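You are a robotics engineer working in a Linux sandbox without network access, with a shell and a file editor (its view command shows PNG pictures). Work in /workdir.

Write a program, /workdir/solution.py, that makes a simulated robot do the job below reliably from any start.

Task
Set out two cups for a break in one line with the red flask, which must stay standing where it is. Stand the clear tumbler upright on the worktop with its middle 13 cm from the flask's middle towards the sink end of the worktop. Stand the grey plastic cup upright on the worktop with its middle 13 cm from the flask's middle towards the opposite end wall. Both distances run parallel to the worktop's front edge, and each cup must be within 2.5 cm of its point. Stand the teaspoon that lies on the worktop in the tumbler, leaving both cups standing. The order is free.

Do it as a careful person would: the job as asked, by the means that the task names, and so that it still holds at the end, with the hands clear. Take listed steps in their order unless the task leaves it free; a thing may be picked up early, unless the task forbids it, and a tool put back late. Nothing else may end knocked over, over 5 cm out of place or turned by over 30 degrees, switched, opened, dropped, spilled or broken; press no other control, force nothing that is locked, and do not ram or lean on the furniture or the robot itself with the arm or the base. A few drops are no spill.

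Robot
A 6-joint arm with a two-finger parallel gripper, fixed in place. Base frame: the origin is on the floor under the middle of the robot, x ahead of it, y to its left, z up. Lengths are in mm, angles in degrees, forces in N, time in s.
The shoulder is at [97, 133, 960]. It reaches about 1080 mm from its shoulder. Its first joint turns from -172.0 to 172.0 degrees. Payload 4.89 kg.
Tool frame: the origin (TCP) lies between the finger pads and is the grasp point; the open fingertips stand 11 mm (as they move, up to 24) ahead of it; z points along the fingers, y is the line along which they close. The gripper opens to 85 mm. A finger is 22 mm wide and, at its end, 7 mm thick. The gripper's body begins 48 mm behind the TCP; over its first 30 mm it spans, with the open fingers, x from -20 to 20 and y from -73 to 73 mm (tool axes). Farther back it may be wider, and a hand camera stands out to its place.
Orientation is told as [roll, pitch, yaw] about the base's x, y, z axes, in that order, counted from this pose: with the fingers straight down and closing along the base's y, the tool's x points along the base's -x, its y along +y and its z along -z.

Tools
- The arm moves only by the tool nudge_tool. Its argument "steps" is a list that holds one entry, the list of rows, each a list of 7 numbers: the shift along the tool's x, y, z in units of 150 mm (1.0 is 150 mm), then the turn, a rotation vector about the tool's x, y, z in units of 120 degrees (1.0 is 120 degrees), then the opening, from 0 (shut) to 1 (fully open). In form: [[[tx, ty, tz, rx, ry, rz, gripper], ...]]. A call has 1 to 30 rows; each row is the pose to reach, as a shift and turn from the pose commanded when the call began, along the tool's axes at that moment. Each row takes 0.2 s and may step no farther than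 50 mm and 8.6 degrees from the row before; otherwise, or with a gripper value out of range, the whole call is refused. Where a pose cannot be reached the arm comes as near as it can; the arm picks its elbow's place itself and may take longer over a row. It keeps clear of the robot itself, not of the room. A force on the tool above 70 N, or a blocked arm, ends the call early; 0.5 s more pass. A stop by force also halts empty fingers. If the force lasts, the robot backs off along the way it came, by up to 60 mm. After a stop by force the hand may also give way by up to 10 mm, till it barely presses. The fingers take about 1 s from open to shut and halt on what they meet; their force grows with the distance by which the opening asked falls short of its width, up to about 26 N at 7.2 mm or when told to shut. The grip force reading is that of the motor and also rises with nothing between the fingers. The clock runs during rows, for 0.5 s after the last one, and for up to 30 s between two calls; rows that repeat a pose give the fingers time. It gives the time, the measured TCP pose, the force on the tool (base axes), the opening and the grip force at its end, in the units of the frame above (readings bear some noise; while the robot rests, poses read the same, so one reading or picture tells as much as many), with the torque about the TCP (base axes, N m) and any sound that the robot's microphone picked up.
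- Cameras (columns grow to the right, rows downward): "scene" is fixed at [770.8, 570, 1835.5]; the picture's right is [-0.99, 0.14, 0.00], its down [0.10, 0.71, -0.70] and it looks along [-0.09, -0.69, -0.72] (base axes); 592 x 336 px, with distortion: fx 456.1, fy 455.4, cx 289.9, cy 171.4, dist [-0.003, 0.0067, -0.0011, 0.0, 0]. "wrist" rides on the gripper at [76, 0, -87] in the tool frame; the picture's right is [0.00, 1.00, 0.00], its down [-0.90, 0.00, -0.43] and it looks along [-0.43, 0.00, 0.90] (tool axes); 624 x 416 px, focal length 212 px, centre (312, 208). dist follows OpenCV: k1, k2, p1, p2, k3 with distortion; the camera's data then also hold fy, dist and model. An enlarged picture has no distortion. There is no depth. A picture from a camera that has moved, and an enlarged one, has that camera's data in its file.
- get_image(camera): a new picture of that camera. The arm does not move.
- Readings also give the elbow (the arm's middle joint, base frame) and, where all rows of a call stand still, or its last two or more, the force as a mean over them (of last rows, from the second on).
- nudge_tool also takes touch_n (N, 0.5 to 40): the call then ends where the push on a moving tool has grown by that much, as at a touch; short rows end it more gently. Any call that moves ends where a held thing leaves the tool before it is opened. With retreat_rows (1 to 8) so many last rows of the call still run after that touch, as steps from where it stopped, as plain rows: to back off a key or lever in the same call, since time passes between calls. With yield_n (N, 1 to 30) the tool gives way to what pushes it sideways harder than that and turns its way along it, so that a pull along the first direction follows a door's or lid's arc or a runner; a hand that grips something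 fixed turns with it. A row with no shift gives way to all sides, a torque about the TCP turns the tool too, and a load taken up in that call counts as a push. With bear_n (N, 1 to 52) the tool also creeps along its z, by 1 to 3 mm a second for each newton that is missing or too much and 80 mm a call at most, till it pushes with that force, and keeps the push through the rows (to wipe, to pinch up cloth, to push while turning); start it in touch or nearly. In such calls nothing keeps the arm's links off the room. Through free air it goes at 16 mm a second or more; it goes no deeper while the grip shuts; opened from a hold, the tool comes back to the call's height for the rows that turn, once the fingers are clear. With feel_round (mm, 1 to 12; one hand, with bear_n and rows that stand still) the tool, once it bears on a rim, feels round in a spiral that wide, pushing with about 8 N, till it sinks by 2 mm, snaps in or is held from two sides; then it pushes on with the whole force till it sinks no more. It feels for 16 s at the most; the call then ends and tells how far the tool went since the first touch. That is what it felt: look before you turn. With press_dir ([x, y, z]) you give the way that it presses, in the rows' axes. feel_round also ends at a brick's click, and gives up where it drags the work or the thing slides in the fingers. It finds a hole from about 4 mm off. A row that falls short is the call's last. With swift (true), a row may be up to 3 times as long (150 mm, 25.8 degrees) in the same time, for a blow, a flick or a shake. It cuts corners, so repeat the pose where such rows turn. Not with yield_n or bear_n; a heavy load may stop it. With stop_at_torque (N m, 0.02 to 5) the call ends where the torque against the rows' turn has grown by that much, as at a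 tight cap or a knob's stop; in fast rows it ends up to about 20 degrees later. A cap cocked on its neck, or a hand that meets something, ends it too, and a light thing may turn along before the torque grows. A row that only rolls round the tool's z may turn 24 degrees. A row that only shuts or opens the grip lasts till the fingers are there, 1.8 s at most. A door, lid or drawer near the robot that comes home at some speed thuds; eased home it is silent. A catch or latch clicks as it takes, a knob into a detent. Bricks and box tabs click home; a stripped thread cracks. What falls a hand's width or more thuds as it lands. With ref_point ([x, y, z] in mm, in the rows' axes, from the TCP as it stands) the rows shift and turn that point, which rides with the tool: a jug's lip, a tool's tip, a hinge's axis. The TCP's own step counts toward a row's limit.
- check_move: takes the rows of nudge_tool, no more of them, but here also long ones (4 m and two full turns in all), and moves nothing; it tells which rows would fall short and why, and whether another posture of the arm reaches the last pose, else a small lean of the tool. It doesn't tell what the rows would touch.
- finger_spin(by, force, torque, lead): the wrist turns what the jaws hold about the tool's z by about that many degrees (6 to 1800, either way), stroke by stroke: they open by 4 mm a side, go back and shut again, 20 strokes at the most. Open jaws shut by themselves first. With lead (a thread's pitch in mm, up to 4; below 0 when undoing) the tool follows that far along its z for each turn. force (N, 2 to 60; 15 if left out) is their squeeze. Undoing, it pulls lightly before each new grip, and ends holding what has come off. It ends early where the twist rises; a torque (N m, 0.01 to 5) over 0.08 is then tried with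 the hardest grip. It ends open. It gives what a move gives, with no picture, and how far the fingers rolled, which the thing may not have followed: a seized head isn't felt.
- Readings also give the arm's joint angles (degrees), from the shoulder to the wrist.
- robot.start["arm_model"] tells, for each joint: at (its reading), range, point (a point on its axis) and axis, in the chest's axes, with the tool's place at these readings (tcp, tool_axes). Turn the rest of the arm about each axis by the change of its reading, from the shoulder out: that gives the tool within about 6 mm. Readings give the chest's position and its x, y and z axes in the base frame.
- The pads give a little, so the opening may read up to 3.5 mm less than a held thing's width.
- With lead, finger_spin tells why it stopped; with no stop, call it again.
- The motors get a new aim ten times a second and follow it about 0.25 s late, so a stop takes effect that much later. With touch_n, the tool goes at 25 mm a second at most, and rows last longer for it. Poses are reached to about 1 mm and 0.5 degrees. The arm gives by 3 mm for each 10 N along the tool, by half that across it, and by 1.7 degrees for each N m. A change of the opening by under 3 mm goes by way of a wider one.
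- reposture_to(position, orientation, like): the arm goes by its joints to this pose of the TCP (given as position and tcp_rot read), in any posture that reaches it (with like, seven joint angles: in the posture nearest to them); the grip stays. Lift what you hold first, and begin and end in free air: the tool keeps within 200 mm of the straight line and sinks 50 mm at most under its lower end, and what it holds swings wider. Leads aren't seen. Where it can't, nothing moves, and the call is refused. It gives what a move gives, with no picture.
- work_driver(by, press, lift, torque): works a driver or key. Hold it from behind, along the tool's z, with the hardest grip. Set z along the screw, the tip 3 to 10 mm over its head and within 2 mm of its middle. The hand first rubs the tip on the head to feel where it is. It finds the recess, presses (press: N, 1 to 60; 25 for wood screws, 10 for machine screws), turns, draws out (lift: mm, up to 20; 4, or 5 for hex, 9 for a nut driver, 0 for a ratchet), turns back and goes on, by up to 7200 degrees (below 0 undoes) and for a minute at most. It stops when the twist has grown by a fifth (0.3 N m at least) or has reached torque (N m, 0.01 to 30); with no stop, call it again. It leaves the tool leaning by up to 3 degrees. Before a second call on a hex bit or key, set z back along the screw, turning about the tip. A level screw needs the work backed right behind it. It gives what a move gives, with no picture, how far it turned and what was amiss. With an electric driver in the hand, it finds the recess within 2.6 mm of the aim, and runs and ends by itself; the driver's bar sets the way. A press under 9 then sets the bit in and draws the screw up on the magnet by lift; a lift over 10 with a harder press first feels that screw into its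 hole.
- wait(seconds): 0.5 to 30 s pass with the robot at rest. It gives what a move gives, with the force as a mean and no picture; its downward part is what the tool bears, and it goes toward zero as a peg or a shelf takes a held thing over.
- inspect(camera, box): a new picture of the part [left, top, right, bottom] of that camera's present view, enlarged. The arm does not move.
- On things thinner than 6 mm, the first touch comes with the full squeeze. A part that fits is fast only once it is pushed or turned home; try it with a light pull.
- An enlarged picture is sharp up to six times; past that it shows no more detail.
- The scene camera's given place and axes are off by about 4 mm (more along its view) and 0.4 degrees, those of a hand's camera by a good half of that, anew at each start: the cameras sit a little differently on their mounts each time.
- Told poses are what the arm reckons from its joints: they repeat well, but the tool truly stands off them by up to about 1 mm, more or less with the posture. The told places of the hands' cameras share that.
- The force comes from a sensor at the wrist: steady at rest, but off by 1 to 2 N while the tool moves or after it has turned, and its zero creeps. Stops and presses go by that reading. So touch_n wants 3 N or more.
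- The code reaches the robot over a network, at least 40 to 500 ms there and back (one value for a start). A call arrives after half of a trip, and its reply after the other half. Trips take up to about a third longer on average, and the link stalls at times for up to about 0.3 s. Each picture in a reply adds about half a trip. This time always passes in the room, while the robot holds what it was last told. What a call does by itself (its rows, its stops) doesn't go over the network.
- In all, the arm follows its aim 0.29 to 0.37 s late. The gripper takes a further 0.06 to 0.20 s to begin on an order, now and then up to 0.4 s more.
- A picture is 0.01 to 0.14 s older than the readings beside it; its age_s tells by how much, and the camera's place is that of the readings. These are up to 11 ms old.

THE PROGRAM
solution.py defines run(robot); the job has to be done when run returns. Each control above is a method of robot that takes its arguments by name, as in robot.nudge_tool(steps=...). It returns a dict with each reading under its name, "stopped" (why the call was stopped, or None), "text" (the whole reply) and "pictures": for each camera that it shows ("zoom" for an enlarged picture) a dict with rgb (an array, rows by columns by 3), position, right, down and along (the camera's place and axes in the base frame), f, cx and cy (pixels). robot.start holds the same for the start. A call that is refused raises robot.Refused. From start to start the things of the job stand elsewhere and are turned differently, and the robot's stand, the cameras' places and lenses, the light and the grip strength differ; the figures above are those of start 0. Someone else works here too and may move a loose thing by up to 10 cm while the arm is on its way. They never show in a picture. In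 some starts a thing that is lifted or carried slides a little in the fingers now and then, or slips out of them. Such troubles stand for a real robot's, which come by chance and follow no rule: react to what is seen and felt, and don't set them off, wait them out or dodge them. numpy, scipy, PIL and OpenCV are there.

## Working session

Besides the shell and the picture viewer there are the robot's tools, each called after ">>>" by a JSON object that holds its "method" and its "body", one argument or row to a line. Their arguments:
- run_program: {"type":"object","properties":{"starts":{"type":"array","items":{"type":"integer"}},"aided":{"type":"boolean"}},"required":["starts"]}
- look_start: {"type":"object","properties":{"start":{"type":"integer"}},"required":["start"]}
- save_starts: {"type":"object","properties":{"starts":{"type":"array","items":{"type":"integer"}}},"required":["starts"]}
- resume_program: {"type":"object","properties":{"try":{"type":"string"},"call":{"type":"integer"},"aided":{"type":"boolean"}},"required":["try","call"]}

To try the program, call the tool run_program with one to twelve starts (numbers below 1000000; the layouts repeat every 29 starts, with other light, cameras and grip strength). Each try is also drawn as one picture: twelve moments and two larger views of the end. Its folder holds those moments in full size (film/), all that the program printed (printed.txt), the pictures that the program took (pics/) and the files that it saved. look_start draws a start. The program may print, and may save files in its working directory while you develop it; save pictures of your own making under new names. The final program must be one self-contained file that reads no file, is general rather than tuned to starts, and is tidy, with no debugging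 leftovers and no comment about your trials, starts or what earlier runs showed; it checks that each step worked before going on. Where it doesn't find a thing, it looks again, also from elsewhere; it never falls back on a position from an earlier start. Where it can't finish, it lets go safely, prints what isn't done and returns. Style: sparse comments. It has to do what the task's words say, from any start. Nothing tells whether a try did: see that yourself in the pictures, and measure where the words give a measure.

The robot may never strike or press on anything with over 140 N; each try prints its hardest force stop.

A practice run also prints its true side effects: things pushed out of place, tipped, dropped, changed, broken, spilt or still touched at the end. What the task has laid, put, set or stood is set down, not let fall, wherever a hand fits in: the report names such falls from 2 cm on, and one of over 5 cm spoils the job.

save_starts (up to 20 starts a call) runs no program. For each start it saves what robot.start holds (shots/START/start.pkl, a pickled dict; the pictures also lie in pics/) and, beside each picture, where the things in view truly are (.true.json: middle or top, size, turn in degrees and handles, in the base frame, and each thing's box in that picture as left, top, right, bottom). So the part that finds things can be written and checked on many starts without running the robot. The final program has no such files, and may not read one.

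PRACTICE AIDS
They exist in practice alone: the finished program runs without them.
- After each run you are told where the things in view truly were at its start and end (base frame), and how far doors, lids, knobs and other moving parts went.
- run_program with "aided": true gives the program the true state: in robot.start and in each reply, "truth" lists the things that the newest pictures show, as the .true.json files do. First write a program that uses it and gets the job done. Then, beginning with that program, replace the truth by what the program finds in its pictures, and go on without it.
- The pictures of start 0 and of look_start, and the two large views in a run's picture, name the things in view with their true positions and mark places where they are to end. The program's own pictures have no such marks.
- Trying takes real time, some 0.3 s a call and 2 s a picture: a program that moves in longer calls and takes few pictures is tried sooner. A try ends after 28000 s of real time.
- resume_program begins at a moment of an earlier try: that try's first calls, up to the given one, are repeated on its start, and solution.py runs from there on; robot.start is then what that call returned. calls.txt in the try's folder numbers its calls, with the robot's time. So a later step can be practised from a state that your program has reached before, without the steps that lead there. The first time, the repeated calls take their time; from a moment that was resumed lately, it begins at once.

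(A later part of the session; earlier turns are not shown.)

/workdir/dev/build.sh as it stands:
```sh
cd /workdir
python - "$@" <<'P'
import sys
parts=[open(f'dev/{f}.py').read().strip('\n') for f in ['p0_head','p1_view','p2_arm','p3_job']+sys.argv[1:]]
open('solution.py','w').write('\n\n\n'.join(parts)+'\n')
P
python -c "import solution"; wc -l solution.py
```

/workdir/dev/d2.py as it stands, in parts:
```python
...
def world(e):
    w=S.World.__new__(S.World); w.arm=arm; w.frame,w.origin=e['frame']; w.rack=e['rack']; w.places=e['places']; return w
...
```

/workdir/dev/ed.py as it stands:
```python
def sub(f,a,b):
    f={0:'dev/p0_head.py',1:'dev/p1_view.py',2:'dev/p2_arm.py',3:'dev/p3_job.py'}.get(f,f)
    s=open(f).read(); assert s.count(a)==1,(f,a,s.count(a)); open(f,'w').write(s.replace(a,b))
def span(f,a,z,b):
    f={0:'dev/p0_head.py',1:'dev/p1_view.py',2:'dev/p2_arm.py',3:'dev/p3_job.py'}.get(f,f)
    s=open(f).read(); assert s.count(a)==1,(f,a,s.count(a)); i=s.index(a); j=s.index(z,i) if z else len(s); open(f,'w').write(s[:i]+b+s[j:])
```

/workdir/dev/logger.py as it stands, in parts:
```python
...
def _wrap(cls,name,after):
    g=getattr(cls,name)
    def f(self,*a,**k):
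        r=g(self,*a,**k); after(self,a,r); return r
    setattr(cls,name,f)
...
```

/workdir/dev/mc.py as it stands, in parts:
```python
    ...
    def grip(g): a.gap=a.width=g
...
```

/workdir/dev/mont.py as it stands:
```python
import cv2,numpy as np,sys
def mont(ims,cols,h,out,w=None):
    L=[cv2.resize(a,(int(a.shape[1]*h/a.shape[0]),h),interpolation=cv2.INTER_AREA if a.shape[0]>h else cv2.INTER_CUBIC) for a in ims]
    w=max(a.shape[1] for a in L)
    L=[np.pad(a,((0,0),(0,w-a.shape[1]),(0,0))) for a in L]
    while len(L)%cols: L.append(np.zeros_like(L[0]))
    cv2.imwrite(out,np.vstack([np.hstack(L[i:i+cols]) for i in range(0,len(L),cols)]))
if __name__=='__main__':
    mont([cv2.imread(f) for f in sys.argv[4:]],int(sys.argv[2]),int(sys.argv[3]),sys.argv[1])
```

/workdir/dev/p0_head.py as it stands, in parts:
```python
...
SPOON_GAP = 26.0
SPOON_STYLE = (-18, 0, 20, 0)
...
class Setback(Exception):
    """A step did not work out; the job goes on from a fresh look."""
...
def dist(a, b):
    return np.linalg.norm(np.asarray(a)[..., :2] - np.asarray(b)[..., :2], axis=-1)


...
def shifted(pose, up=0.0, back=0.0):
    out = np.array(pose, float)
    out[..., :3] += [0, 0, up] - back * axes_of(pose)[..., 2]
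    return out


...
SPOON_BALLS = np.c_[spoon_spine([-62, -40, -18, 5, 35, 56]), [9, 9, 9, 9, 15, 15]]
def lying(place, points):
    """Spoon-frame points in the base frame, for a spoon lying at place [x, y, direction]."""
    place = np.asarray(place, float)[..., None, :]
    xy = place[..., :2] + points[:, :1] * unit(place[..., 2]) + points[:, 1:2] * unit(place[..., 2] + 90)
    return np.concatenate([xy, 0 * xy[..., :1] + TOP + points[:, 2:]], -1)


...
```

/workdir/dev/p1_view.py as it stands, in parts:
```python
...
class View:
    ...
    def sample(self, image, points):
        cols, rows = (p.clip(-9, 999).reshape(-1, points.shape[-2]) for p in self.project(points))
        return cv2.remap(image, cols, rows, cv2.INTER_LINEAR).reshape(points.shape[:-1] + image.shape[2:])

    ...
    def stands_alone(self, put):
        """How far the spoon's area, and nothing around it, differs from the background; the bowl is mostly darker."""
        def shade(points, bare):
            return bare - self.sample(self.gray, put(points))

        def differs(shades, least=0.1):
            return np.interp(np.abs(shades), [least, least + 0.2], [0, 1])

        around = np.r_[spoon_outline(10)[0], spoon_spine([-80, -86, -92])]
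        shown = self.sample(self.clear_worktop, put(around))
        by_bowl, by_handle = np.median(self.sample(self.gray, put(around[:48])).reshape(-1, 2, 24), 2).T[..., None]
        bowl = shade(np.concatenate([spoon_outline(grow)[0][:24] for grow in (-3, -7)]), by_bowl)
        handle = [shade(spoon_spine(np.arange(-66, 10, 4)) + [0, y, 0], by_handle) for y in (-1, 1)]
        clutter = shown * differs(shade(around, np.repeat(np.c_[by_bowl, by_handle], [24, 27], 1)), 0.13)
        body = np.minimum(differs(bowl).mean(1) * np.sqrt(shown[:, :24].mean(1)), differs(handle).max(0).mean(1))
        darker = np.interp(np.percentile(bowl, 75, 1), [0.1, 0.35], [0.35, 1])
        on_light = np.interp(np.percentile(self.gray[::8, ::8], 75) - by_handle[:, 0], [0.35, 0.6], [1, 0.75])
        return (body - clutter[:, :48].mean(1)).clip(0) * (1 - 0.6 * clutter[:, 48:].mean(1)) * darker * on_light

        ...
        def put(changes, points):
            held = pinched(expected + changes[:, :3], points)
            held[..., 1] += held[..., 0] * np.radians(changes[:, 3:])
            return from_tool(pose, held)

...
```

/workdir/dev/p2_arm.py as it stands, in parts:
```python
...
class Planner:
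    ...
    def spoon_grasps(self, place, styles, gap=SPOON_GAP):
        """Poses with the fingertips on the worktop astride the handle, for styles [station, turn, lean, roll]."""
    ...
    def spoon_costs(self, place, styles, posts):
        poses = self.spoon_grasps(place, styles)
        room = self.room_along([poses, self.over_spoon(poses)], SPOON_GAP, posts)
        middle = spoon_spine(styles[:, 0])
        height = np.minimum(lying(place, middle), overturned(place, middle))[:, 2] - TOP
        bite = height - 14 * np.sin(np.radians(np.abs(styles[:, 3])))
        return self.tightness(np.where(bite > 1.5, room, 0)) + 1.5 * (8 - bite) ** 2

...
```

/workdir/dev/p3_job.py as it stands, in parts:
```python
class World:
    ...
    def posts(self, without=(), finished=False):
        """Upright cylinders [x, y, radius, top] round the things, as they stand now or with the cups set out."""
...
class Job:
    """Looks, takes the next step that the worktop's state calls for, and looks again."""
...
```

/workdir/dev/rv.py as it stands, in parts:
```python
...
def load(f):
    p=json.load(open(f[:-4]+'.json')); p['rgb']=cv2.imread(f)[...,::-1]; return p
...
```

```bash
cd /workdir && export OMP_NUM_THREADS=1 OPENBLAS_NUM_THREADS=1 && PYTHONPATH=dev python - <<'E'
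from ed import *
sub(1,"        body = np.minimum(differs(bowl)","""        tail, *flanks = (self.sample(self.gray, put(around[48:] + [0, y, 0])) for y in (0, -13, 13))
        runs_on = clutter[:, 48:] * (0.15 + 0.45 * differs(flanks - tail).min(0))
        body = np.minimum(differs(bowl)""")
sub(1,"(1 - 0.6 * clutter[:, 48:].mean(1))","(1 - runs_on.mean(1))")
E
cat > dev/letgo.py <<'E'
_c=Job.carry
def _carry(j,pose):
    if j.hold.name!='spoon' or sys._getframe(1).f_code.co_name!='stand_spoon' or getattr(j,'n',0)>=3: return _c(j,pose)
    j.n=getattr(j,'n',0)+1; w,pl=j.world,j.plan
    rng=np.random.default_rng(int(abs(_L.raw['spoon']['centre'][0]))+j.n)
    top=[t['top'] for e in _L.log for t in e['truth'] if t['name']=='right worktop'][0]
    edge=(np.array(top[:2])-w.origin)@w.frame[0]+828; posts=w.posts(without=['spoon']); style=np.array([SPOON_STYLE],float)
    for _ in range(3000):
        place=np.r_[w.origin+[edge+rng.uniform(-70,90),rng.uniform(170,450)]@w.frame,rng.uniform(0,360)]
        if (dist(lying(place,SPOON_BALLS[:,:3])[:,None],posts)-posts[:,2]).min()>30 and pl.spoon_costs(place,style,posts)[0]<20: break
    _c(j,shifted(pl.spoon_grasps(place,style)[0],up=rng.uniform(40,100))); j.arm.grip(SPOON_GAP); j.arm.grip(0)
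    raise Setback('let go')
Job.carry=_carry
def _after(j,a,r):
    t=_L.raw['spoon']; p=j.world.places.get('spoon')
    if getattr(j,'n',0): _L.notes.append(f"<z{t['centre'][2]:.0f} e{dist(p,t['centre']) if p is not None else -1:.0f}>")
_wrap(Job,'survey',_after)
E
bash dev/build.sh logger letgo
```

```text
1269 solution.pyTraceback (most recent call last):
  File "<string>", line 1, in <module>
    import solution
  File "/workdir/solution.py", line 1236, in <module>
    _wrap(View,'fit_standing_spoon',lambda s,a,r:print('STANDING',round(float(r[0]),2),r[1]))
    ~~~~~^^^^^^^^^^^^^^^^^^^^^^^^^^^^^^^^^^^^^^^^^^^^^^^^^^^^^^^^^^^^^^^^^^^^^^^^^^^^^^^^^^^^
  File "/workdir/solution.py", line 1222, in _wrap
    g=getattr(cls,name)
AttributeError: type object 'View' has no attribute 'fit_standing_spoon'. Did you mean: 'match_standing_spoon'?
```

>>> {"method": "run_program", "body": {
  "starts": [152,144,146,142,149,162,165,170,164,160],
  "aided": true
}}

```text
start 152: the program crashed; ended at 0 s after 0 calls; force stops 0; side effects: none; picture: runs/037_start152/film.png
truly, at the start (base frame, mm): tumbler middle [757.0, -127.0, 896.0], turned 127.0 degrees; right worktop top [402.0, -783.0, 850.0], turned -135.0 degrees; plastic cup middle [530.0, -230.0, 900.0], turned 120.0 degrees; teaspoon middle [647.0, -286.0, 857.0], turned 175.0 degrees; vacuum flask middle [828.0, -303.0, 976.0], turned -135.0 degrees
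truly, at the end (base frame, mm): tumbler middle [757.0, -127.0, 896.0], turned 127.0 degrees; right worktop top [402.0, -783.0, 850.0], turned -135.0 degrees; plastic cup middle [530.0, -230.0, 900.0], turned 120.0 degrees; teaspoon middle [647.0, -286.0, 857.0], turned 175.0 degrees; vacuum flask middle [828.0, -303.0, 976.0], turned -135.0 degrees
Traceback (most recent call last):
  File "solution.py", line 1236, in <module>
    _wrap(View,'fit_standing_spoon',lambda s,a,r:print('STANDING',round(float(r[0]),2),r[1]))
    ~~~~~^^^^^^^^^^^^^^^^^^^^^^^^^^^^^^^^^^^^^^^^^^^^^^^^^^^^^^^^^^^^^^^^^^^^^^^^^^^^^^^^^^^^
  File "solution.py", line 1222, in _wrap
    g=getattr(cls,name)
AttributeError: type object 'View' has no attribute 'fit_standing_spoon'. Did you mean: 'match_standing_spoon'?

start 144: the program crashed; ended at 0 s after 0 calls; force stops 0; side effects: none; picture: runs/037_start144/film.png
truly, at the start (base frame, mm): tumbler middle [690.0, -174.0, 896.0], turned 71.0 degrees; right worktop top [437.0, -677.0, 850.0], turned -135.0 degrees; plastic cup middle [529.0, -492.0, 900.0], turned 119.0 degrees; teaspoon middle [642.0, -314.0, 857.0], turned -10.0 degrees; vacuum flask middle [956.0, -334.0, 976.0], turned -135.0 degrees; dish rack middle [257.0, -719.0, 913.0], turned -135.0 degrees
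truly, at the end (base frame, mm): tumbler middle [690.0, -174.0, 896.0], turned 71.0 degrees; right worktop top [437.0, -677.0, 850.0], turned -135.0 degrees; plastic cup middle [529.0, -492.0, 900.0], turned 119.0 degrees; teaspoon middle [642.0, -314.0, 857.0], turned -10.0 degrees; vacuum flask middle [956.0, -334.0, 976.0], turned -135.0 degrees; dish rack middle [257.0, -719.0, 913.0], turned -135.0 degrees
Traceback (most recent call last):
  File "solution.py", line 1236, in <module>
    _wrap(View,'fit_standing_spoon',lambda s,a,r:print('STANDING',round(float(r[0]),2),r[1]))
    ~~~~~^^^^^^^^^^^^^^^^^^^^^^^^^^^^^^^^^^^^^^^^^^^^^^^^^^^^^^^^^^^^^^^^^^^^^^^^^^^^^^^^^^^^
  File "solution.py", line 1222, in _wrap
    g=getattr(cls,name)
AttributeError: type object 'View' has no attribute 'fit_standing_spoon'. Did you mean: 'match_standing_spoon'?

start 146: the program crashed; ended at 0 s after 0 calls; force stops 0; side effects: none; picture: runs/037_start146/film.png
truly, at the start (base frame, mm): tumbler middle [688.0, -156.0, 896.0], turned 62.0 degrees; right worktop top [508.0, -748.0, 850.0], turned -135.0 degrees; plastic cup middle [493.0, -490.0, 900.0], turned 179.0 degrees; teaspoon middle [568.0, -329.0, 857.0], turned 96.0 degrees; glass top [688.0, -156.0, 862.0], turned 62.0 degrees; vacuum flask middle [951.0, -358.0, 976.0], turned -135.0 degrees; dish rack middle [339.0, -735.0, 913.0], turned -135.0 degrees
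truly, at the end (base frame, mm): tumbler middle [688.0, -156.0, 896.0], turned 62.0 degrees; right worktop top [508.0, -748.0, 850.0], turned -135.0 degrees; plastic cup middle [493.0, -490.0, 900.0], turned 179.0 degrees; teaspoon middle [568.0, -329.0, 857.0], turned 96.0 degrees; glass top [688.0, -156.0, 862.0], turned 62.0 degrees; vacuum flask middle [951.0, -358.0, 976.0], turned -135.0 degrees; dish rack middle [339.0, -735.0, 913.0], turned -135.0 degrees
Traceback (most recent call last):
  File "solution.py", line 1236, in <module>
    _wrap(View,'fit_standing_spoon',lambda s,a,r:print('STANDING',round(float(r[0]),2),r[1]))
    ~~~~~^^^^^^^^^^^^^^^^^^^^^^^^^^^^^^^^^^^^^^^^^^^^^^^^^^^^^^^^^^^^^^^^^^^^^^^^^^^^^^^^^^^^
  File "solution.py", line 1222, in _wrap
    g=getattr(cls,name)
AttributeError: type object 'View' has no attribute 'fit_standing_spoon'. Did you mean: 'match_standing_spoon'?

start 142: the program crashed; ended at 0 s after 0 calls; force stops 0; side effects: none; picture: runs/037_start142/film.png
truly, at the start (base frame, mm): tumbler middle [699.0, -175.0, 896.0], turned 127.0 degrees; right worktop top [437.0, -748.0, 850.0], turned -135.0 degrees; plastic cup middle [515.0, -431.0, 900.0], turned -68.0 degrees; teaspoon middle [638.0, -345.0, 857.0], turned 103.0 degrees; vacuum flask middle [866.0, -352.0, 976.0], turned -135.0 degrees; flask cup middle [866.0, -352.0, 1082.0], turned -135.0 degrees
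truly, at the end (base frame, mm): tumbler middle [699.0, -175.0, 896.0], turned 127.0 degrees; right worktop top [437.0, -748.0, 850.0], turned -135.0 degrees; plastic cup middle [515.0, -431.0, 900.0], turned -68.0 degrees; teaspoon middle [638.0, -345.0, 857.0], turned 103.0 degrees; vacuum flask middle [866.0, -352.0, 976.0], turned -135.0 degrees; flask cup middle [866.0, -352.0, 1082.0], turned -135.0 degrees
Traceback (most recent call last):
  File "solution.py", line 1236, in <module>
    _wrap(View,'fit_standing_spoon',lambda s,a,r:print('STANDING',round(float(r[0]),2),r[1]))
    ~~~~~^^^^^^^^^^^^^^^^^^^^^^^^^^^^^^^^^^^^^^^^^^^^^^^^^^^^^^^^^^^^^^^^^^^^^^^^^^^^^^^^^^^^
  File "solution.py", line 1222, in _wrap
    g=getattr(cls,name)
AttributeError: type object 'View' has no attribute 'fit_standing_spoon'. Did you mean: 'match_standing_spoon'?

start 149: the program crashed; ended at 0 s after 0 calls; force stops 0; side effects: none; picture: runs/037_start149/film.png
truly, at the start (base frame, mm): tumbler middle [747.0, -240.0, 896.0], turned 105.0 degrees; right worktop top [437.0, -748.0, 850.0], turned -135.0 degrees; plastic cup middle [488.0, -540.0, 900.0], turned 149.0 degrees; teaspoon middle [591.0, -191.0, 857.0], turned -142.0 degrees; glass top [747.0, -240.0, 862.0], turned 105.0 degrees; vacuum flask middle [845.0, -360.0, 976.0], turned -135.0 degrees
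truly, at the end (base frame, mm): tumbler middle [747.0, -240.0, 896.0], turned 105.0 degrees; right worktop top [437.0, -748.0, 850.0], turned -135.0 degrees; plastic cup middle [488.0, -540.0, 900.0], turned 149.0 degrees; teaspoon middle [591.0, -191.0, 857.0], turned -142.0 degrees; glass top [747.0, -240.0, 862.0], turned 105.0 degrees; vacuum flask middle [845.0, -360.0, 976.0], turned -135.0 degrees
Traceback (most recent call last):
  File "solution.py", line 1236, in <module>
    _wrap(View,'fit_standing_spoon',lambda s,a,r:print('STANDING',round(float(r[0]),2),r[1]))
    ~~~~~^^^^^^^^^^^^^^^^^^^^^^^^^^^^^^^^^^^^^^^^^^^^^^^^^^^^^^^^^^^^^^^^^^^^^^^^^^^^^^^^^^^^
  File "solution.py", line 1222, in _wrap
    g=getattr(cls,name)
AttributeError: type object 'View' has no attribute 'fit_standing_spoon'. Did you mean: 'match_standing_spoon'?

start 162: the program crashed; ended at 0 s after 0 calls; force stops 0; side effects: none; picture: runs/037_start162/film.png
truly, at the start (base frame, mm): tumbler middle [844.0, -73.0, 896.0], turned 50.0 degrees; right worktop top [472.0, -783.0, 850.0], turned -135.0 degrees; plastic cup middle [481.0, -513.0, 900.0], turned 148.0 degrees; teaspoon middle [605.0, -376.0, 857.0], turned 102.0 degrees; glass top [844.0, -73.0, 862.0], turned 50.0 degrees; vacuum flask middle [900.0, -298.0, 976.0], turned -135.0 degrees; flask cup middle [900.0, -298.0, 1082.0], turned -135.0 degrees
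truly, at the end (base frame, mm): tumbler middle [844.0, -73.0, 896.0], turned 50.0 degrees; right worktop top [472.0, -783.0, 850.0], turned -135.0 degrees; plastic cup middle [481.0, -513.0, 900.0], turned 148.0 degrees; teaspoon middle [605.0, -376.0, 857.0], turned 102.0 degrees; glass top [844.0, -73.0, 862.0], turned 50.0 degrees; vacuum flask middle [900.0, -298.0, 976.0], turned -135.0 degrees; flask cup middle [900.0, -298.0, 1082.0], turned -135.0 degrees
Traceback (most recent call last):
  File "solution.py", line 1236, in <module>
    _wrap(View,'fit_standing_spoon',lambda s,a,r:print('STANDING',round(float(r[0]),2),r[1]))
    ~~~~~^^^^^^^^^^^^^^^^^^^^^^^^^^^^^^^^^^^^^^^^^^^^^^^^^^^^^^^^^^^^^^^^^^^^^^^^^^^^^^^^^^^^
  File "solution.py", line 1222, in _wrap
    g=getattr(cls,name)
AttributeError: type object 'View' has no attribute 'fit_standing_spoon'. Did you mean: 'match_standing_spoon'?

start 165: the program crashed; ended at 0 s after 0 calls; force stops 0; side effects: none; picture: runs/037_start165/film.png
truly, at the start (base frame, mm): tumbler middle [723.0, -46.0, 896.0], turned -77.0 degrees; right worktop top [437.0, -748.0, 850.0], turned -135.0 degrees; plastic cup middle [577.0, -375.0, 900.0], turned -151.0 degrees; teaspoon middle [656.0, -318.0, 857.0], turned 150.0 degrees; glass top [723.0, -46.0, 862.0], turned -77.0 degrees; vacuum flask middle [878.0, -345.0, 976.0], turned -135.0 degrees; dish rack middle [310.0, -737.0, 913.0], turned -135.0 degrees
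truly, at the end (base frame, mm): tumbler middle [723.0, -46.0, 896.0], turned -77.0 degrees; right worktop top [437.0, -748.0, 850.0], turned -135.0 degrees; plastic cup middle [577.0, -375.0, 900.0], turned -151.0 degrees; teaspoon middle [656.0, -318.0, 857.0], turned 150.0 degrees; glass top [723.0, -46.0, 862.0], turned -77.0 degrees; vacuum flask middle [878.0, -345.0, 976.0], turned -135.0 degrees; dish rack middle [310.0, -737.0, 913.0], turned -135.0 degrees
Traceback (most recent call last):
  File "solution.py", line 1236, in <module>
    _wrap(View,'fit_standing_spoon',lambda s,a,r:print('STANDING',round(float(r[0]),2),r[1]))
    ~~~~~^^^^^^^^^^^^^^^^^^^^^^^^^^^^^^^^^^^^^^^^^^^^^^^^^^^^^^^^^^^^^^^^^^^^^^^^^^^^^^^^^^^^
  File "solution.py", line 1222, in _wrap
    g=getattr(cls,name)
AttributeError: type object 'View' has no attribute 'fit_standing_spoon'. Did you mean: 'match_standing_spoon'?

start 170: the program crashed; ended at 0 s after 0 calls; force stops 0; side effects: none; picture: runs/037_start170/film.png
truly, at the start (base frame, mm): tumbler middle [757.0, -243.0, 896.0], turned 34.0 degrees; right worktop top [437.0, -748.0, 850.0], turned -135.0 degrees; plastic cup middle [506.0, -397.0, 900.0], turned 118.0 degrees; teaspoon middle [464.0, -279.0, 857.0], turned 62.0 degrees; glass top [757.0, -243.0, 862.0], turned 34.0 degrees; vacuum flask middle [844.0, -325.0, 976.0], turned -135.0 degrees; flask cup middle [844.0, -325.0, 1082.0], turned -135.0 degrees
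truly, at the end (base frame, mm): tumbler middle [757.0, -243.0, 896.0], turned 34.0 degrees; right worktop top [437.0, -748.0, 850.0], turned -135.0 degrees; plastic cup middle [506.0, -397.0, 900.0], turned 118.0 degrees; teaspoon middle [464.0, -279.0, 857.0], turned 62.0 degrees; glass top [757.0, -243.0, 862.0], turned 34.0 degrees; vacuum flask middle [844.0, -325.0, 976.0], turned -135.0 degrees; flask cup middle [844.0, -325.0, 1082.0], turned -135.0 degrees
Traceback (most recent call last):
  File "solution.py", line 1236, in <module>
    _wrap(View,'fit_standing_spoon',lambda s,a,r:print('STANDING',round(float(r[0]),2),r[1]))
    ~~~~~^^^^^^^^^^^^^^^^^^^^^^^^^^^^^^^^^^^^^^^^^^^^^^^^^^^^^^^^^^^^^^^^^^^^^^^^^^^^^^^^^^^^
  File "solution.py", line 1222, in _wrap
    g=getattr(cls,name)
AttributeError: type object 'View' has no attribute 'fit_standing_spoon'. Did you mean: 'match_standing_spoon'?

start 164: the program crashed; ended at 0 s after 0 calls; force stops 0; side effects: none; picture: runs/037_start164/film.png
truly, at the start (base frame, mm): tumbler middle [864.0, -88.0, 896.0], turned 110.0 degrees; plastic cup middle [750.0, -303.0, 900.0], turned -138.0 degrees; teaspoon middle [610.0, -154.0, 857.0], turned -64.0 degrees; glass top [864.0, -88.0, 862.0], turned 110.0 degrees; vacuum flask middle [851.0, -339.0, 976.0], turned -135.0 degrees
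truly, at the end (base frame, mm): tumbler middle [864.0, -88.0, 896.0], turned 110.0 degrees; plastic cup middle [750.0, -303.0, 900.0], turned -138.0 degrees; teaspoon middle [610.0, -154.0, 857.0], turned -64.0 degrees; glass top [864.0, -88.0, 862.0], turned 110.0 degrees; vacuum flask middle [851.0, -339.0, 976.0], turned -135.0 degrees
Traceback (most recent call last):
  File "solution.py", line 1236, in <module>
    _wrap(View,'fit_standing_spoon',lambda s,a,r:print('STANDING',round(float(r[0]),2),r[1]))
    ~~~~~^^^^^^^^^^^^^^^^^^^^^^^^^^^^^^^^^^^^^^^^^^^^^^^^^^^^^^^^^^^^^^^^^^^^^^^^^^^^^^^^^^^^
  File "solution.py", line 1222, in _wrap
    g=getattr(cls,name)
AttributeError: type object 'View' has no attribute 'fit_standing_spoon'. Did you mean: 'match_standing_spoon'?

start 160: the program crashed; ended at 0 s after 0 calls; force stops 0; side effects: none; picture: runs/037_start160/film.png
truly, at the start (base frame, mm): tumbler middle [698.0, -51.0, 896.0], turned 59.0 degrees; right worktop top [437.0, -748.0, 850.0], turned -135.0 degrees; plastic cup middle [638.0, -462.0, 900.0], turned -70.0 degrees; teaspoon middle [723.0, -243.0, 857.0], turned 28.0 degrees; glass top [698.0, -51.0, 862.0], turned 59.0 degrees; vacuum flask middle [896.0, -460.0, 976.0], turned -135.0 degrees; dish rack middle [331.0, -716.0, 913.0], turned -135.0 degrees
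truly, at the end (base frame, mm): tumbler middle [698.0, -51.0, 896.0], turned 59.0 degrees; right worktop top [437.0, -748.0, 850.0], turned -135.0 degrees; plastic cup middle [638.0, -462.0, 900.0], turned -70.0 degrees; teaspoon middle [723.0, -243.0, 857.0], turned 28.0 degrees; glass top [698.0, -51.0, 862.0], turned 59.0 degrees; vacuum flask middle [896.0, -460.0, 976.0], turned -135.0 degrees; dish rack middle [331.0, -716.0, 913.0], turned -135.0 degrees
Traceback (most recent call last):
  File "solution.py", line 1236, in <module>
    _wrap(View,'fit_standing_spoon',lambda s,a,r:print('STANDING',round(float(r[0]),2),r[1]))
    ~~~~~^^^^^^^^^^^^^^^^^^^^^^^^^^^^^^^^^^^^^^^^^^^^^^^^^^^^^^^^^^^^^^^^^^^^^^^^^^^^^^^^^^^^
  File "solution.py", line 1222, in _wrap
    g=getattr(cls,name)
AttributeError: type object 'View' has no attribute 'fit_standing_spoon'. Did you mean: 'match_standing_spoon'?
```

```bash
cd /workdir && export OMP_NUM_THREADS=1 && sed -i "s/_wrap(View,'fit_standing_spoon'/_wrap(World,'fit_standing_spoon'/" dev/logger.py && bash dev/build.sh logger letgo
```

```text
1269 solution.py
```

>>> {"method": "run_program", "body": {
  "starts": [152,144,146,142,149,162,165,170],
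  "aided": true
}}

```text
start 152: the program ran to its end; ended at 320 s after 121 calls; force stops 0; side effects: none; picture: runs/038_start152/film.png
truly, at the start (base frame, mm): tumbler middle [757.0, -127.0, 896.0], turned 127.0 degrees; right worktop top [402.0, -783.0, 850.0], turned -135.0 degrees; plastic cup middle [530.0, -230.0, 900.0], turned 120.0 degrees; teaspoon middle [647.0, -286.0, 857.0], turned 175.0 degrees; vacuum flask middle [828.0, -303.0, 976.0], turned -135.0 degrees
truly, at the end (base frame, mm): tumbler middle [923.0, -216.0, 896.0], turned 86.0 degrees; right worktop top [402.0, -783.0, 850.0], turned -135.0 degrees; plastic cup middle [735.0, -398.0, 900.0], turned 157.0 degrees; teaspoon middle [932.0, -226.0, 917.0], turned 138.0 degrees; glass top [923.0, -216.0, 862.0], turned 86.0 degrees; vacuum flask middle [828.0, -303.0, 976.0], turned -135.0 degrees; flask cup middle [828.0, -303.0, 1082.0], turned -135.0 degrees
[2] move:cup [1] move:tumbler [1] stand_spoon [2] <z857 e3> stand_spoon [2] <z857 e4> stand_spoon [3] <z857 e3> stand_spoon [2] <z917 e-1> None cpu 58
1 x the held thing slipped out of the fingers
2 x let go

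start 144: the program ran to its end; ended at 408 s after 147 calls; force stops 0; side effects: none; picture: runs/038_start144/film.png
truly, at the start (base frame, mm): tumbler middle [690.0, -174.0, 896.0], turned 71.0 degrees; right worktop top [437.0, -677.0, 850.0], turned -135.0 degrees; plastic cup middle [529.0, -492.0, 900.0], turned 119.0 degrees; teaspoon middle [642.0, -314.0, 857.0], turned -10.0 degrees; vacuum flask middle [956.0, -334.0, 976.0], turned -135.0 degrees; dish rack middle [257.0, -719.0, 913.0], turned -135.0 degrees
truly, at the end (base frame, mm): tumbler middle [1053.0, -244.0, 896.0], turned 45.0 degrees; plastic cup middle [869.0, -428.0, 900.0], turned 171.0 degrees; teaspoon middle [1061.0, -255.0, 917.0], turned 109.0 degrees; vacuum flask middle [956.0, -334.0, 976.0], turned -135.0 degrees; flask cup middle [956.0, -334.0, 1082.0], turned -135.0 degrees
[2] move:cup [2] move:tumbler [1] move:tumbler [3] stand_spoon [5] <z850 e2> stand_spoon [2] <z857 e1> stand_spoon [4] <z850 e4> stand_spoon [2] <z917 e-1> None cpu 80
1 x the fingers did not close on the tumbler
3 x let go

start 146: the program ran to its end; ended at 417 s after 150 calls; force stops 0; side effects: none; picture: runs/038_start146/film.png
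truly, at the start (base frame, mm): tumbler middle [688.0, -156.0, 896.0], turned 62.0 degrees; right worktop top [508.0, -748.0, 850.0], turned -135.0 degrees; plastic cup middle [493.0, -490.0, 900.0], turned 179.0 degrees; teaspoon middle [568.0, -329.0, 857.0], turned 96.0 degrees; glass top [688.0, -156.0, 862.0], turned 62.0 degrees; vacuum flask middle [951.0, -358.0, 976.0], turned -135.0 degrees; dish rack middle [339.0, -735.0, 913.0], turned -135.0 degrees
truly, at the end (base frame, mm): tumbler middle [1051.0, -271.0, 896.0], turned 35.0 degrees; right worktop top [508.0, -748.0, 850.0], turned -135.0 degrees; plastic cup middle [864.0, -452.0, 900.0], turned -129.0 degrees; teaspoon middle [1062.0, -280.0, 916.0], turned 134.0 degrees; glass top [1051.0, -271.0, 862.0], turned 35.0 degrees; vacuum flask middle [951.0, -358.0, 976.0], turned -135.0 degrees; flask cup middle [951.0, -358.0, 1082.0], turned -135.0 degrees
[3] move:cup [1] move:tumbler [2] stand_spoon [3] <z856 e0> stand_spoon HEARD:thud [5] <z845 e11> stand_spoon [3] <z858 e2> stand_spoon [4] <z858 e2> stand_spoon [2] <z916 e-1> None cpu 89
3 x let go
1 x the spoon is not where it was seen

start 142: the program ran to its end; ended at 1664 s after 617 calls; force stops 0; side effects: none; picture: runs/038_start142/film.png
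truly, at the start (base frame, mm): tumbler middle [699.0, -175.0, 896.0], turned 127.0 degrees; right worktop top [437.0, -748.0, 850.0], turned -135.0 degrees; plastic cup middle [515.0, -431.0, 900.0], turned -68.0 degrees; teaspoon middle [638.0, -345.0, 857.0], turned 103.0 degrees; vacuum flask middle [866.0, -352.0, 976.0], turned -135.0 degrees; flask cup middle [866.0, -352.0, 1082.0], turned -135.0 degrees
truly, at the end (base frame, mm): tumbler middle [960.0, -256.0, 896.0], turned 79.0 degrees; right worktop top [437.0, -748.0, 850.0], turned -135.0 degrees; plastic cup middle [778.0, -446.0, 900.0], turned 7.0 degrees; teaspoon middle [1002.0, -116.0, 842.0], turned -49.0 degrees; vacuum flask middle [866.0, -352.0, 976.0], turned -135.0 degrees; flask cup middle [866.0, -352.0, 1082.0], turned -135.0 degrees
[2] move:cup [1] move:tumbler [1] stand_spoon [2] <z857 e1> stand_spoon [2] <z857 e2> stand_spoon [6] <z842 e15> stand_spoon [5] <z842 e12> stand_spoon [6] <z842 e14> stand_spoon [6] <z842 e15> stand_spoon [6] <z842 e16> stand_spoon [6] <z842 e15> stand_spoon [6] <z842 e14> stand_spoon [6] <z842 e14> stand_spoon [6] <z842 e13> stand_spoon [5] <z842 e15> stand_spoon [6] <z842 e15> stand_spoon [5] <z842 e13> stand_spoon [6] <z842 e15> stand_spoon [6] <z842 e14> stand_spoon [6] <z842 e15> stand_spoon [6] <z842 e15> stand_spoon [6] <z842 e13> stand_spoon [5] <z842 e12> stand_spoon [6] <z842 e15> stand_spoon [6] <z842 e16> cpu 533
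Not done: the teaspoon was not seen standing in the tumbler
2 x let go
1 x the held thing slipped out of the fingers
19 x the fingers did not close on the spoon's handle

start 149: the program ran to its end; ended at 333 s after 129 calls; force stops 0; side effects: none; picture: runs/038_start149/film.png
truly, at the start (base frame, mm): tumbler middle [747.0, -240.0, 896.0], turned 105.0 degrees; right worktop top [437.0, -748.0, 850.0], turned -135.0 degrees; plastic cup middle [488.0, -540.0, 900.0], turned 149.0 degrees; teaspoon middle [591.0, -191.0, 857.0], turned -142.0 degrees; glass top [747.0, -240.0, 862.0], turned 105.0 degrees; vacuum flask middle [845.0, -360.0, 976.0], turned -135.0 degrees
truly, at the end (base frame, mm): tumbler middle [941.0, -271.0, 896.0], turned 59.0 degrees; right worktop top [437.0, -748.0, 850.0], turned -135.0 degrees; plastic cup middle [755.0, -453.0, 900.0], turned -154.0 degrees; teaspoon middle [949.0, -281.0, 917.0], turned 134.0 degrees; vacuum flask middle [845.0, -360.0, 976.0], turned -135.0 degrees; flask cup middle [845.0, -360.0, 1082.0], turned -135.0 degrees
[2] move:cup [2] move:tumbler [2] stand_spoon [2] <z857 e3> stand_spoon [3] <z857 e3> stand_spoon [4] <z850 e6> stand_spoon [2] <z917 e-1> None cpu 68
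1 x no clear route
2 x let go

start 162: the program ran to its end; ended at 512 s after 193 calls; force stops 0; side effects: none; picture: runs/038_start162/film.png
truly, at the start (base frame, mm): tumbler middle [844.0, -73.0, 896.0], turned 50.0 degrees; right worktop top [472.0, -783.0, 850.0], turned -135.0 degrees; plastic cup middle [481.0, -513.0, 900.0], turned 148.0 degrees; teaspoon middle [605.0, -376.0, 857.0], turned 102.0 degrees; glass top [844.0, -73.0, 862.0], turned 50.0 degrees; vacuum flask middle [900.0, -298.0, 976.0], turned -135.0 degrees; flask cup middle [900.0, -298.0, 1082.0], turned -135.0 degrees
truly, at the end (base frame, mm): tumbler middle [994.0, -208.0, 896.0], turned -5.0 degrees; right worktop top [472.0, -783.0, 850.0], turned -135.0 degrees; plastic cup middle [810.0, -391.0, 900.0], turned -136.0 degrees; teaspoon middle [1004.0, -214.0, 917.0], turned 144.0 degrees; glass top [994.0, -208.0, 862.0], turned -5.0 degrees; vacuum flask middle [900.0, -298.0, 976.0], turned -135.0 degrees; flask cup middle [900.0, -298.0, 1082.0], turned -135.0 degrees
[2] move:cup [1] move:tumbler [2] stand_spoon [8] <z844 e16> stand_spoon [6] <z850 e9> stand_spoon [5] <z850 e7> stand_spoon [5] <z852 e2> stand_spoon [4] <z857 e2> stand_spoon [2] <z917 e-1> None cpu 143
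3 x let go
2 x the fingers did not close on the spoon's handle

start 165: the program ran to its end; ended at 1771 s after 598 calls; force stops 0; side effects: none; picture: runs/038_start165/film.png
truly, at the start (base frame, mm): tumbler middle [723.0, -46.0, 896.0], turned -77.0 degrees; right worktop top [437.0, -748.0, 850.0], turned -135.0 degrees; plastic cup middle [577.0, -375.0, 900.0], turned -151.0 degrees; teaspoon middle [656.0, -318.0, 857.0], turned 150.0 degrees; glass top [723.0, -46.0, 862.0], turned -77.0 degrees; vacuum flask middle [878.0, -345.0, 976.0], turned -135.0 degrees; dish rack middle [310.0, -737.0, 913.0], turned -135.0 degrees
truly, at the end (base frame, mm): tumbler middle [972.0, -258.0, 896.0], turned -135.0 degrees; right worktop top [437.0, -748.0, 850.0], turned -135.0 degrees; plastic cup middle [788.0, -440.0, 900.0], turned -103.0 degrees; teaspoon middle [966.0, -83.0, 845.0], turned -39.0 degrees; glass top [972.0, -258.0, 862.0], turned -135.0 degrees; vacuum flask middle [878.0, -345.0, 976.0], turned -135.0 degrees; flask cup middle [878.0, -345.0, 1082.0], turned -135.0 degrees
[2] move:cup [2] move:tumbler [2] stand_spoon [14] <z844 e14> stand_spoon [14] <z844 e15> stand_spoon [3] <z857 e2> stand_spoon [4] <z857 e1> stand_spoon [4] <z847 e15> stand_spoon [4] <z847 e11> stand_spoon [4] <z847 e13> stand_spoon [5] <z846 e16> stand_spoon [4] <z846 e16> stand_spoon [5] <z846 e15> stand_spoon [4] <z845 e21> stand_spoon [4] <z845 e15> stand_spoon [5] <z845 e15> stand_spoon [5] <z845 e12> stand_spoon [5] <z845 e14> stand_spoon [5] <z845 e13> stand_spoon [4] <z845 e16> stand_spoon [4] <z845 e18> stand_spoon [4] <z845 e18> stand_spoon [4] <z845 e19> stand_spoon [4] <z845 e19> stand_spoon [4] <z845 e18> cpu 497
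Not done: the teaspoon was not seen standing in the tumbler
3 x let go
1 x the spoon is not where it was seen
1 x the held thing slipped out of the fingers
5 x the spoon does not stay in one place
12 x the fingers did not close on the spoon's handle

start 170: the program ran to its end; ended at 499 s after 188 calls; force stops 0; side effects: none; picture: runs/038_start170/film.png
truly, at the start (base frame, mm): tumbler middle [757.0, -243.0, 896.0], turned 34.0 degrees; right worktop top [437.0, -748.0, 850.0], turned -135.0 degrees; plastic cup middle [506.0, -397.0, 900.0], turned 118.0 degrees; teaspoon middle [464.0, -279.0, 857.0], turned 62.0 degrees; glass top [757.0, -243.0, 862.0], turned 34.0 degrees; vacuum flask middle [844.0, -325.0, 976.0], turned -135.0 degrees; flask cup middle [844.0, -325.0, 1082.0], turned -135.0 degrees
truly, at the end (base frame, mm): tumbler middle [942.0, -236.0, 896.0], turned 0.0 degrees; right worktop top [437.0, -748.0, 850.0], turned -135.0 degrees; plastic cup middle [756.0, -423.0, 900.0], turned 173.0 degrees; teaspoon middle [951.0, -248.0, 916.0], turned 131.0 degrees; vacuum flask middle [844.0, -325.0, 976.0], turned -135.0 degrees; flask cup middle [844.0, -325.0, 1082.0], turned -135.0 degrees
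[2] move:cup [2] move:tumbler [2] stand_spoon [1] stand_spoon [5] <z847 e5> stand_spoon [5] <z847 e4> stand_spoon [4] <z844 e12> stand_spoon [4] <z844 e12> stand_spoon [4] <z845 e15> stand_spoon [2] <z916 e-1> None cpu 132
3 x the spoon is not where it was seen
3 x let go
```

```bash
cd /workdir && export OMP_NUM_THREADS=1 && bash dev/build.sh && for s in 142 165; do echo == $s; grep -E "take_spoon|GLANCE spoon|APPROACHED" runs/038_start$s/trace.txt | grep -v "go<" | tail -11 | cut -c1-250 | sed 's/<stand_spoon//; s/.flask.*spoon.:/ /; s/.tumbler.*spoon.:/ /'; done; python - <<'E'
import sys; sys.path.insert(0,'dev')
from data import *
import cv2
from mont import mont
out=[]
for s in (142,165):
    L=pickle.load(open(f'runs/038_start{s}/log.pkl','rb')); C=[e for e in L if e['tag'].startswith('approach')]
    for e in (C[-1],C[-12],C[-28]):
        print(e['raw']['spoon']); out.append(e['pictures']['wrist']['rgb'][40:340,162:462,::-1])
mont(out,3,500,'dev/a.png')
E
```

```text
1190 solution.py
== 142
    592 take_spoon 1596.5 3  [685.7, -245.8, 1181.0] [-0.1, -20.0, -43.7] F [-1.4, -3.2, 6.2] w 26.0 0.1   
LOOK 184 approach<f<take_spoon {  [1002, -116, 842, -49, 173], 'flask': [866, -352, 976, -135, 0]}
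GLANCE spoon {  ([992, -124, 324], 12.5)}
LOOK 185 approach<f<take_spoon {  [1002, -116, 842, -49, 173], 'flask': [866, -352, 976, -135, 0]}
GLANCE spoon {  ([990, -124, 321], 14.3)}
APPROACHED (array([ 973.6, -110.7,  875.4,  141.4,  -20. ,    0. ]), array([-18.,   0.,  20.,   0.]))
    598 take_spoon 1611.0 11 6 [974.0, -111.1, 883.4] [0.3, 20.4, 141.3] F [0.3, 0.5, 0.0] w 26.0 0.1   
    599 take_spoon 1613.6 27 4 [973.9, -111.3, 876.3] [-0.1, 20.1, 141.2] F [0.5, -0.1, 0.5] w 26.0 0.1 stopped in row 10: the force on the tool changed by as much   [0.01, 0.03, 0.0]
    600 take_spoon 1615.1 4  [973.5, -110.1, 876.2] [-0.1, 20.1, 141.2] F [-0.1, -0.2, 0.0] w 26.0 0.1   
    601 take_spoon 1616.8 3  [973.5, -110.2, 876.2] [-0.1, 20.1, 141.2] F [-0.1, -0.3, -0.1] w 0.0 30.5   
    602 take_spoon 1618.7 3  [973.5, -110.2, 876.2] [-0.1, 20.1, 141.2] F [0.0, -0.7, 0.0] w 26.0 0.0   
== 165
GLANCE spoon {  ([959, -83, 324], 7.1)}
LOOK 187 approach<f<take_spoon {  [966, -83, 845, -39, 176], 'flask': [878, -345, 976, -135, 0]}
GLANCE spoon {  ([959, -87, 331], 8.0)}
LOOK 188 approach<f<take_spoon {  [966, -83, 845, -39, 176], 'flask': [878, -345, 976, -135, 0]}
GLANCE spoon {  ([958, -87, 329], 9.0)}
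APPROACHED (array([939.9, -76.1, 875.4, 148.9, -20. ,   0. ]), array([-18.,   0.,  20.,   0.]))
    583 take_spoon 1728.4 11 6 [939.2, -75.5, 883.1] [0.2, 20.1, 149.2] F [-0.7, -1.2, 0.9] w 25.5 0.0   
    584 take_spoon 1731.3 26 4 [939.2, -75.7, 876.2] [0.2, 20.1, 149.2] F [0.3, -0.5, 0.5] w 25.5 0.0 stopped in row 10: the force on the tool changed by as much   [0.07, 0.03, 0.01]
    585 take_spoon 1733.0 4  [940.2, -76.1, 876.2] [-0.3, 20.0, 148.5] F [0.4, -0.4, 0.1] w 25.5 0.1   
    586 take_spoon 1735.2 3  [940.2, -76.1, 876.2] [-0.3, 20.0, 148.5] F [0.2, 0.4, -0.2] w 0.0 26.0   
    587 take_spoon 1737.2 3  [940.2, -76.0, 876.2] [-0.3, 20.0, 148.5] F [-0.1, 0.5, 0.1] w 25.9 0.1   
{'name': 'teaspoon', 'centre': [1002.0, -116.0, 842.0], 'size': [140.0, 29.0, 14.0], 'yaw': -49.0, 'tilt': 173, 'foot_top_z': [826.0, 857.0], 'handles': [[990.0, -101.0, 840.0]]}
{'name': 'teaspoon', 'centre': [1002.0, -116.0, 842.0], 'size': [140.0, 29.0, 14.0], 'yaw': -49.0, 'tilt': 173, 'foot_top_z': [826.0, 857.0], 'handles': [[990.0, -101.0, 840.0]]}
{'name': 'teaspoon', 'centre': [1002.0, -116.0, 842.0], 'size': [140.0, 29.0, 14.0], 'yaw': -49.0, 'tilt': 173, 'foot_top_z': [826.0, 857.0], 'handles': [[990.0, -101.0, 840.0]]}
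{'name': 'teaspoon', 'centre': [966.0, -83.0, 845.0], 'size': [140.0, 29.0, 14.0], 'yaw': -39.0, 'tilt': 176, 'foot_top_z': [834.0, 856.0], 'handles': [[951.0, -70.0, 846.0]]}
{'name': 'teaspoon', 'centre': [966.0, -83.0, 845.0], 'size': [140.0, 29.0, 14.0], 'yaw': -38.0, 'tilt': 176, 'foot_top_z': [834.0, 856.0], 'handles': [[951.0, -71.0, 846.0]]}
{'name': 'teaspoon', 'centre': [966.0, -81.0, 845.0], 'size': [140.0, 29.0, 14.0], 'yaw': -42.0, 'tilt': 171, 'foot_top_z': [833.0, 857.0], 'handles': [[952.0, -68.0, 846.0]]}
```

View /workdir/dev/a.png

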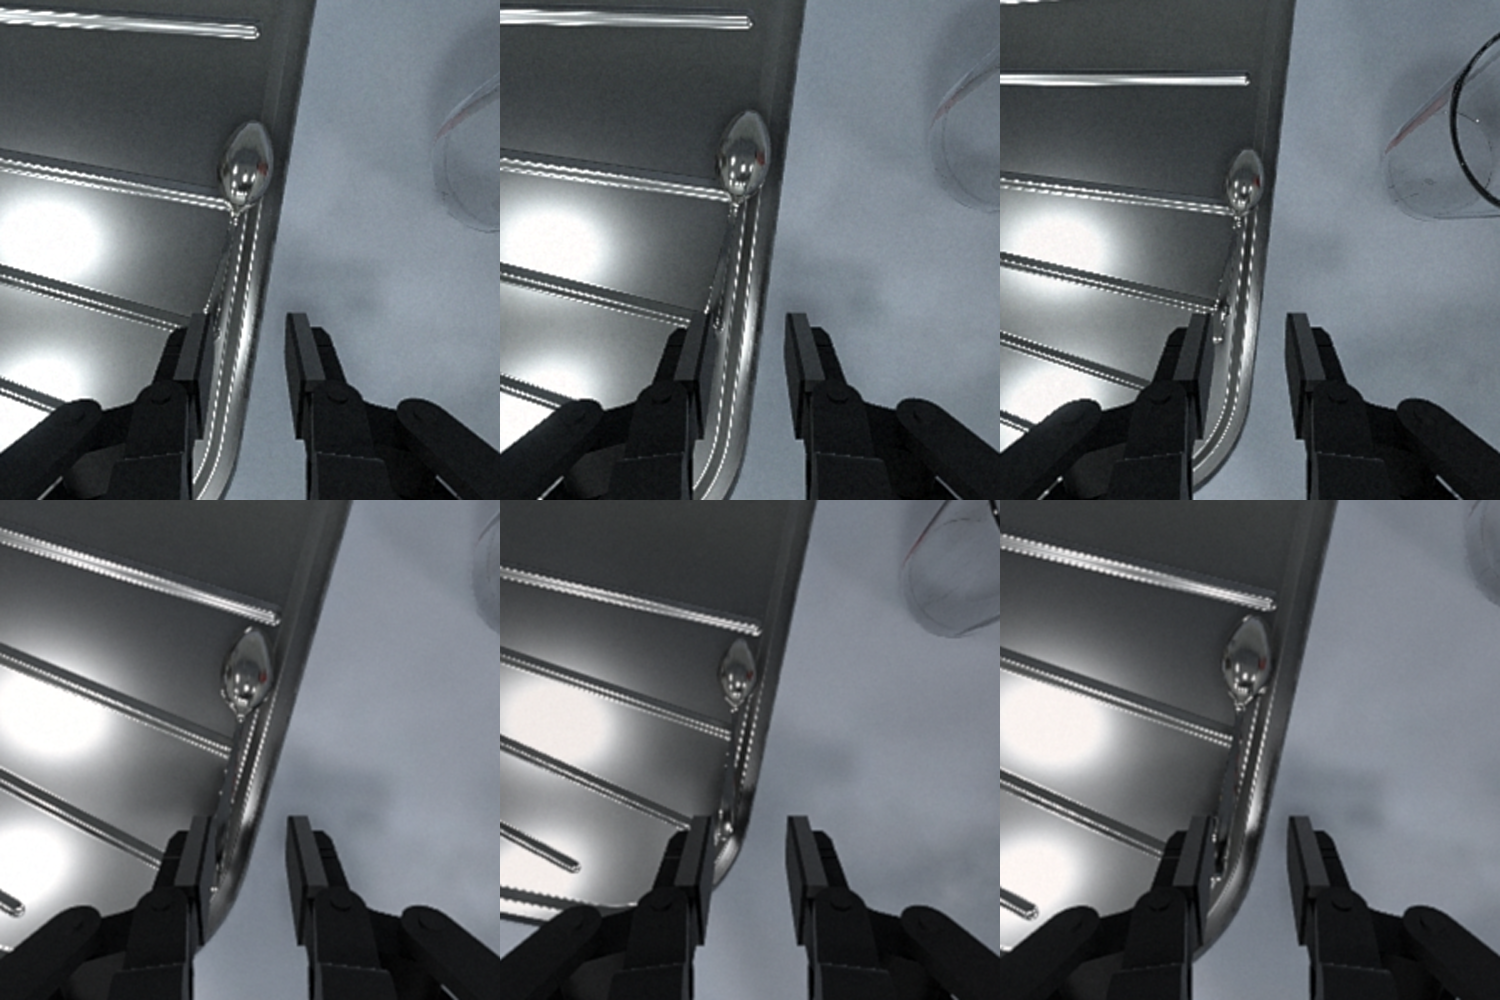

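```bash
cd /workdir && ls dev/old; grep -l "spoon_drag" -r dev runs/*/solution.py 2>/dev/null | head; tail -12 dev/mc_drop.txt | cut -c1-200; tail -1 dev/mc_move.txt; for s in 142 165; do grep -n "take_spoon.* w 0.0" runs/038_start$s/trace.txt | head -12 | cut -c1-90; done
```

```text
p0_head.py
p1_view.py
p1_view_008.py
p2_arm.py
solution_v1.py
solution_v2.py
solution_v3.py
solution_v4.py
v4
dev/mc.py
41 {'spoon': [26, -54, 0.0]} tP14/10 t14/10 tP14/10 t14/10 tP14/10 t14/10 tP14/10 t14/10 tP14/10 | the tumbler is not at its poin 12
Counter({'': 113, 'the tumbler is not at its poin': 1})
Counter({'': 152})
168:    115 take_spoon<stand_spoon 277.8 3  [973.1, -108.9, 876.7] [-0.1, 19.9, 140.9] F [
206:    139 take_spoon<stand_spoon 345.2 3  [972.5, -111.7, 876.6] [-0.1, 20.2, 141.6] F [
248:    165 take_spoon<stand_spoon 420.1 3  [976.9, -111.7, 876.3] [-0.2, 20.3, 144.4] F [
290:    191 take_spoon<stand_spoon 496.9 3  [972.5, -111.7, 876.2] [0.0, 20.0, 142.3] F [0
332:    217 take_spoon<stand_spoon 572.9 3  [972.4, -110.1, 876.1] [0.0, 20.0, 141.3] F [0
374:    243 take_spoon<stand_spoon 648.9 3  [974.8, -111.4, 876.2] [-0.2, 20.2, 144.3] F [
422:    273 take_spoon<stand_spoon 726.1 3  [973.3, -112.1, 876.1] [0.3, 20.1, 142.0] F [0
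464:    299 take_spoon<stand_spoon 799.9 3  [973.4, -110.7, 876.1] [0.0, 20.1, 141.9] F [-
515:    331 take_spoon<stand_spoon 881.8 3  [972.7, -111.1, 876.2] [0.3, 20.2, 141.6] F [-
559:    359 take_spoon<stand_spoon 955.4 3  [973.0, -109.6, 876.4] [-0.3, 19.8, 141.1] F [
601:    385 take_spoon<stand_spoon 1030.3 3  [976.3, -112.7, 876.3] [-0.4, 19.8, 143.9] F 
639:    409 take_spoon<stand_spoon 1097.3 3  [975.3, -111.3, 876.6] [0.3, 20.1, 145.1] F [
250:    154 take_spoon<stand_spoon 483.0 8  [865.1, -74.9, 924.7] [0.0, 20.0, 134.5] F [-0
396:    249 take_spoon<stand_spoon 754.3 3  [936.3, -60.2, 876.0] [0.1, 19.8, 143.6] F [0.
471:    296 take_spoon<stand_spoon 892.5 3  [936.5, -63.5, 876.0] [0.5, 20.1, 148.8] F [0.
509:    320 take_spoon<stand_spoon 967.0 3  [936.8, -69.1, 876.6] [-0.1, 19.8, 148.6] F [-
543:    342 take_spoon<stand_spoon 1033.5 3  [939.4, -69.4, 876.0] [-0.3, 20.3, 145.9] F [
580:    366 take_spoon<stand_spoon 1102.5 3  [941.9, -75.1, 876.2] [0.1, 19.8, 147.6] F [0
621:    392 take_spoon<stand_spoon 1179.9 3  [940.7, -74.0, 876.3] [0.4, 19.8, 146.8] F [0
665:    420 take_spoon<stand_spoon 1258.3 3  [940.5, -73.6, 876.1] [0.3, 20.5, 147.3] F [0
709:    448 take_spoon<stand_spoon 1338.3 3  [941.0, -74.8, 876.2] [0.1, 19.9, 147.5] F [-
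784:    495 take_spoon<stand_spoon 1473.7 3  [937.3, -71.5, 876.3] [-0.5, 20.2, 148.4] F [
818:    517 take_spoon<stand_spoon 1538.8 3  [940.4, -70.4, 876.1] [0.0, 19.9, 144.8] F [0
852:    539 take_spoon<stand_spoon 1602.5 3  [939.4, -70.2, 876.1] [-0.3, 20.0, 144.2] F [
```

```bash
cd /workdir && export OMP_NUM_THREADS=1 OPENBLAS_NUM_THREADS=1 && time python dev/mc.py drop 116 | cut -c1-200
```

```text
11 {'spoon': [141, -78, 5.0]} stand91[-18,-14,45,11] 4/32 | flask 9  1
17 {'spoon': [166, -50, 156.0]} tP17/35 HIGH77 shift7[-15,0,-30,0] t17/35 stand1[-18,0,20,0] 9/57 | flask 28  6
23 {'spoon': [133, -57, 1.0]} tP12/25 HIGH77 shift13[-15,0,0,8] t12/25 stand1[-18,0,20,0] 8/57 | flask 28  6
41 {'spoon': [26, -54, 0.0]}  | flask 99 the teaspoon was not seen stan 1
94 {'spoon': [111, -54, 49.0]} tP17/30 tP8/10 HIGH146 shift7[-15,0,-30,0] t20/30 HIGH250 stand1[-18,0,20,0] 9/57 | flask 29  9
106 {'spoon': [153, -51, -1.0]} tP16/30 HIGH77 shift16[-15,0,15,8] t16/30 stand1[-18,0,20,0] 9/57 | flask 27  6
Counter({'': 115, 'the teaspoon was not seen stan': 1})
real	3m29.036s
user	3m25.689s
sys	0m3.054s
```

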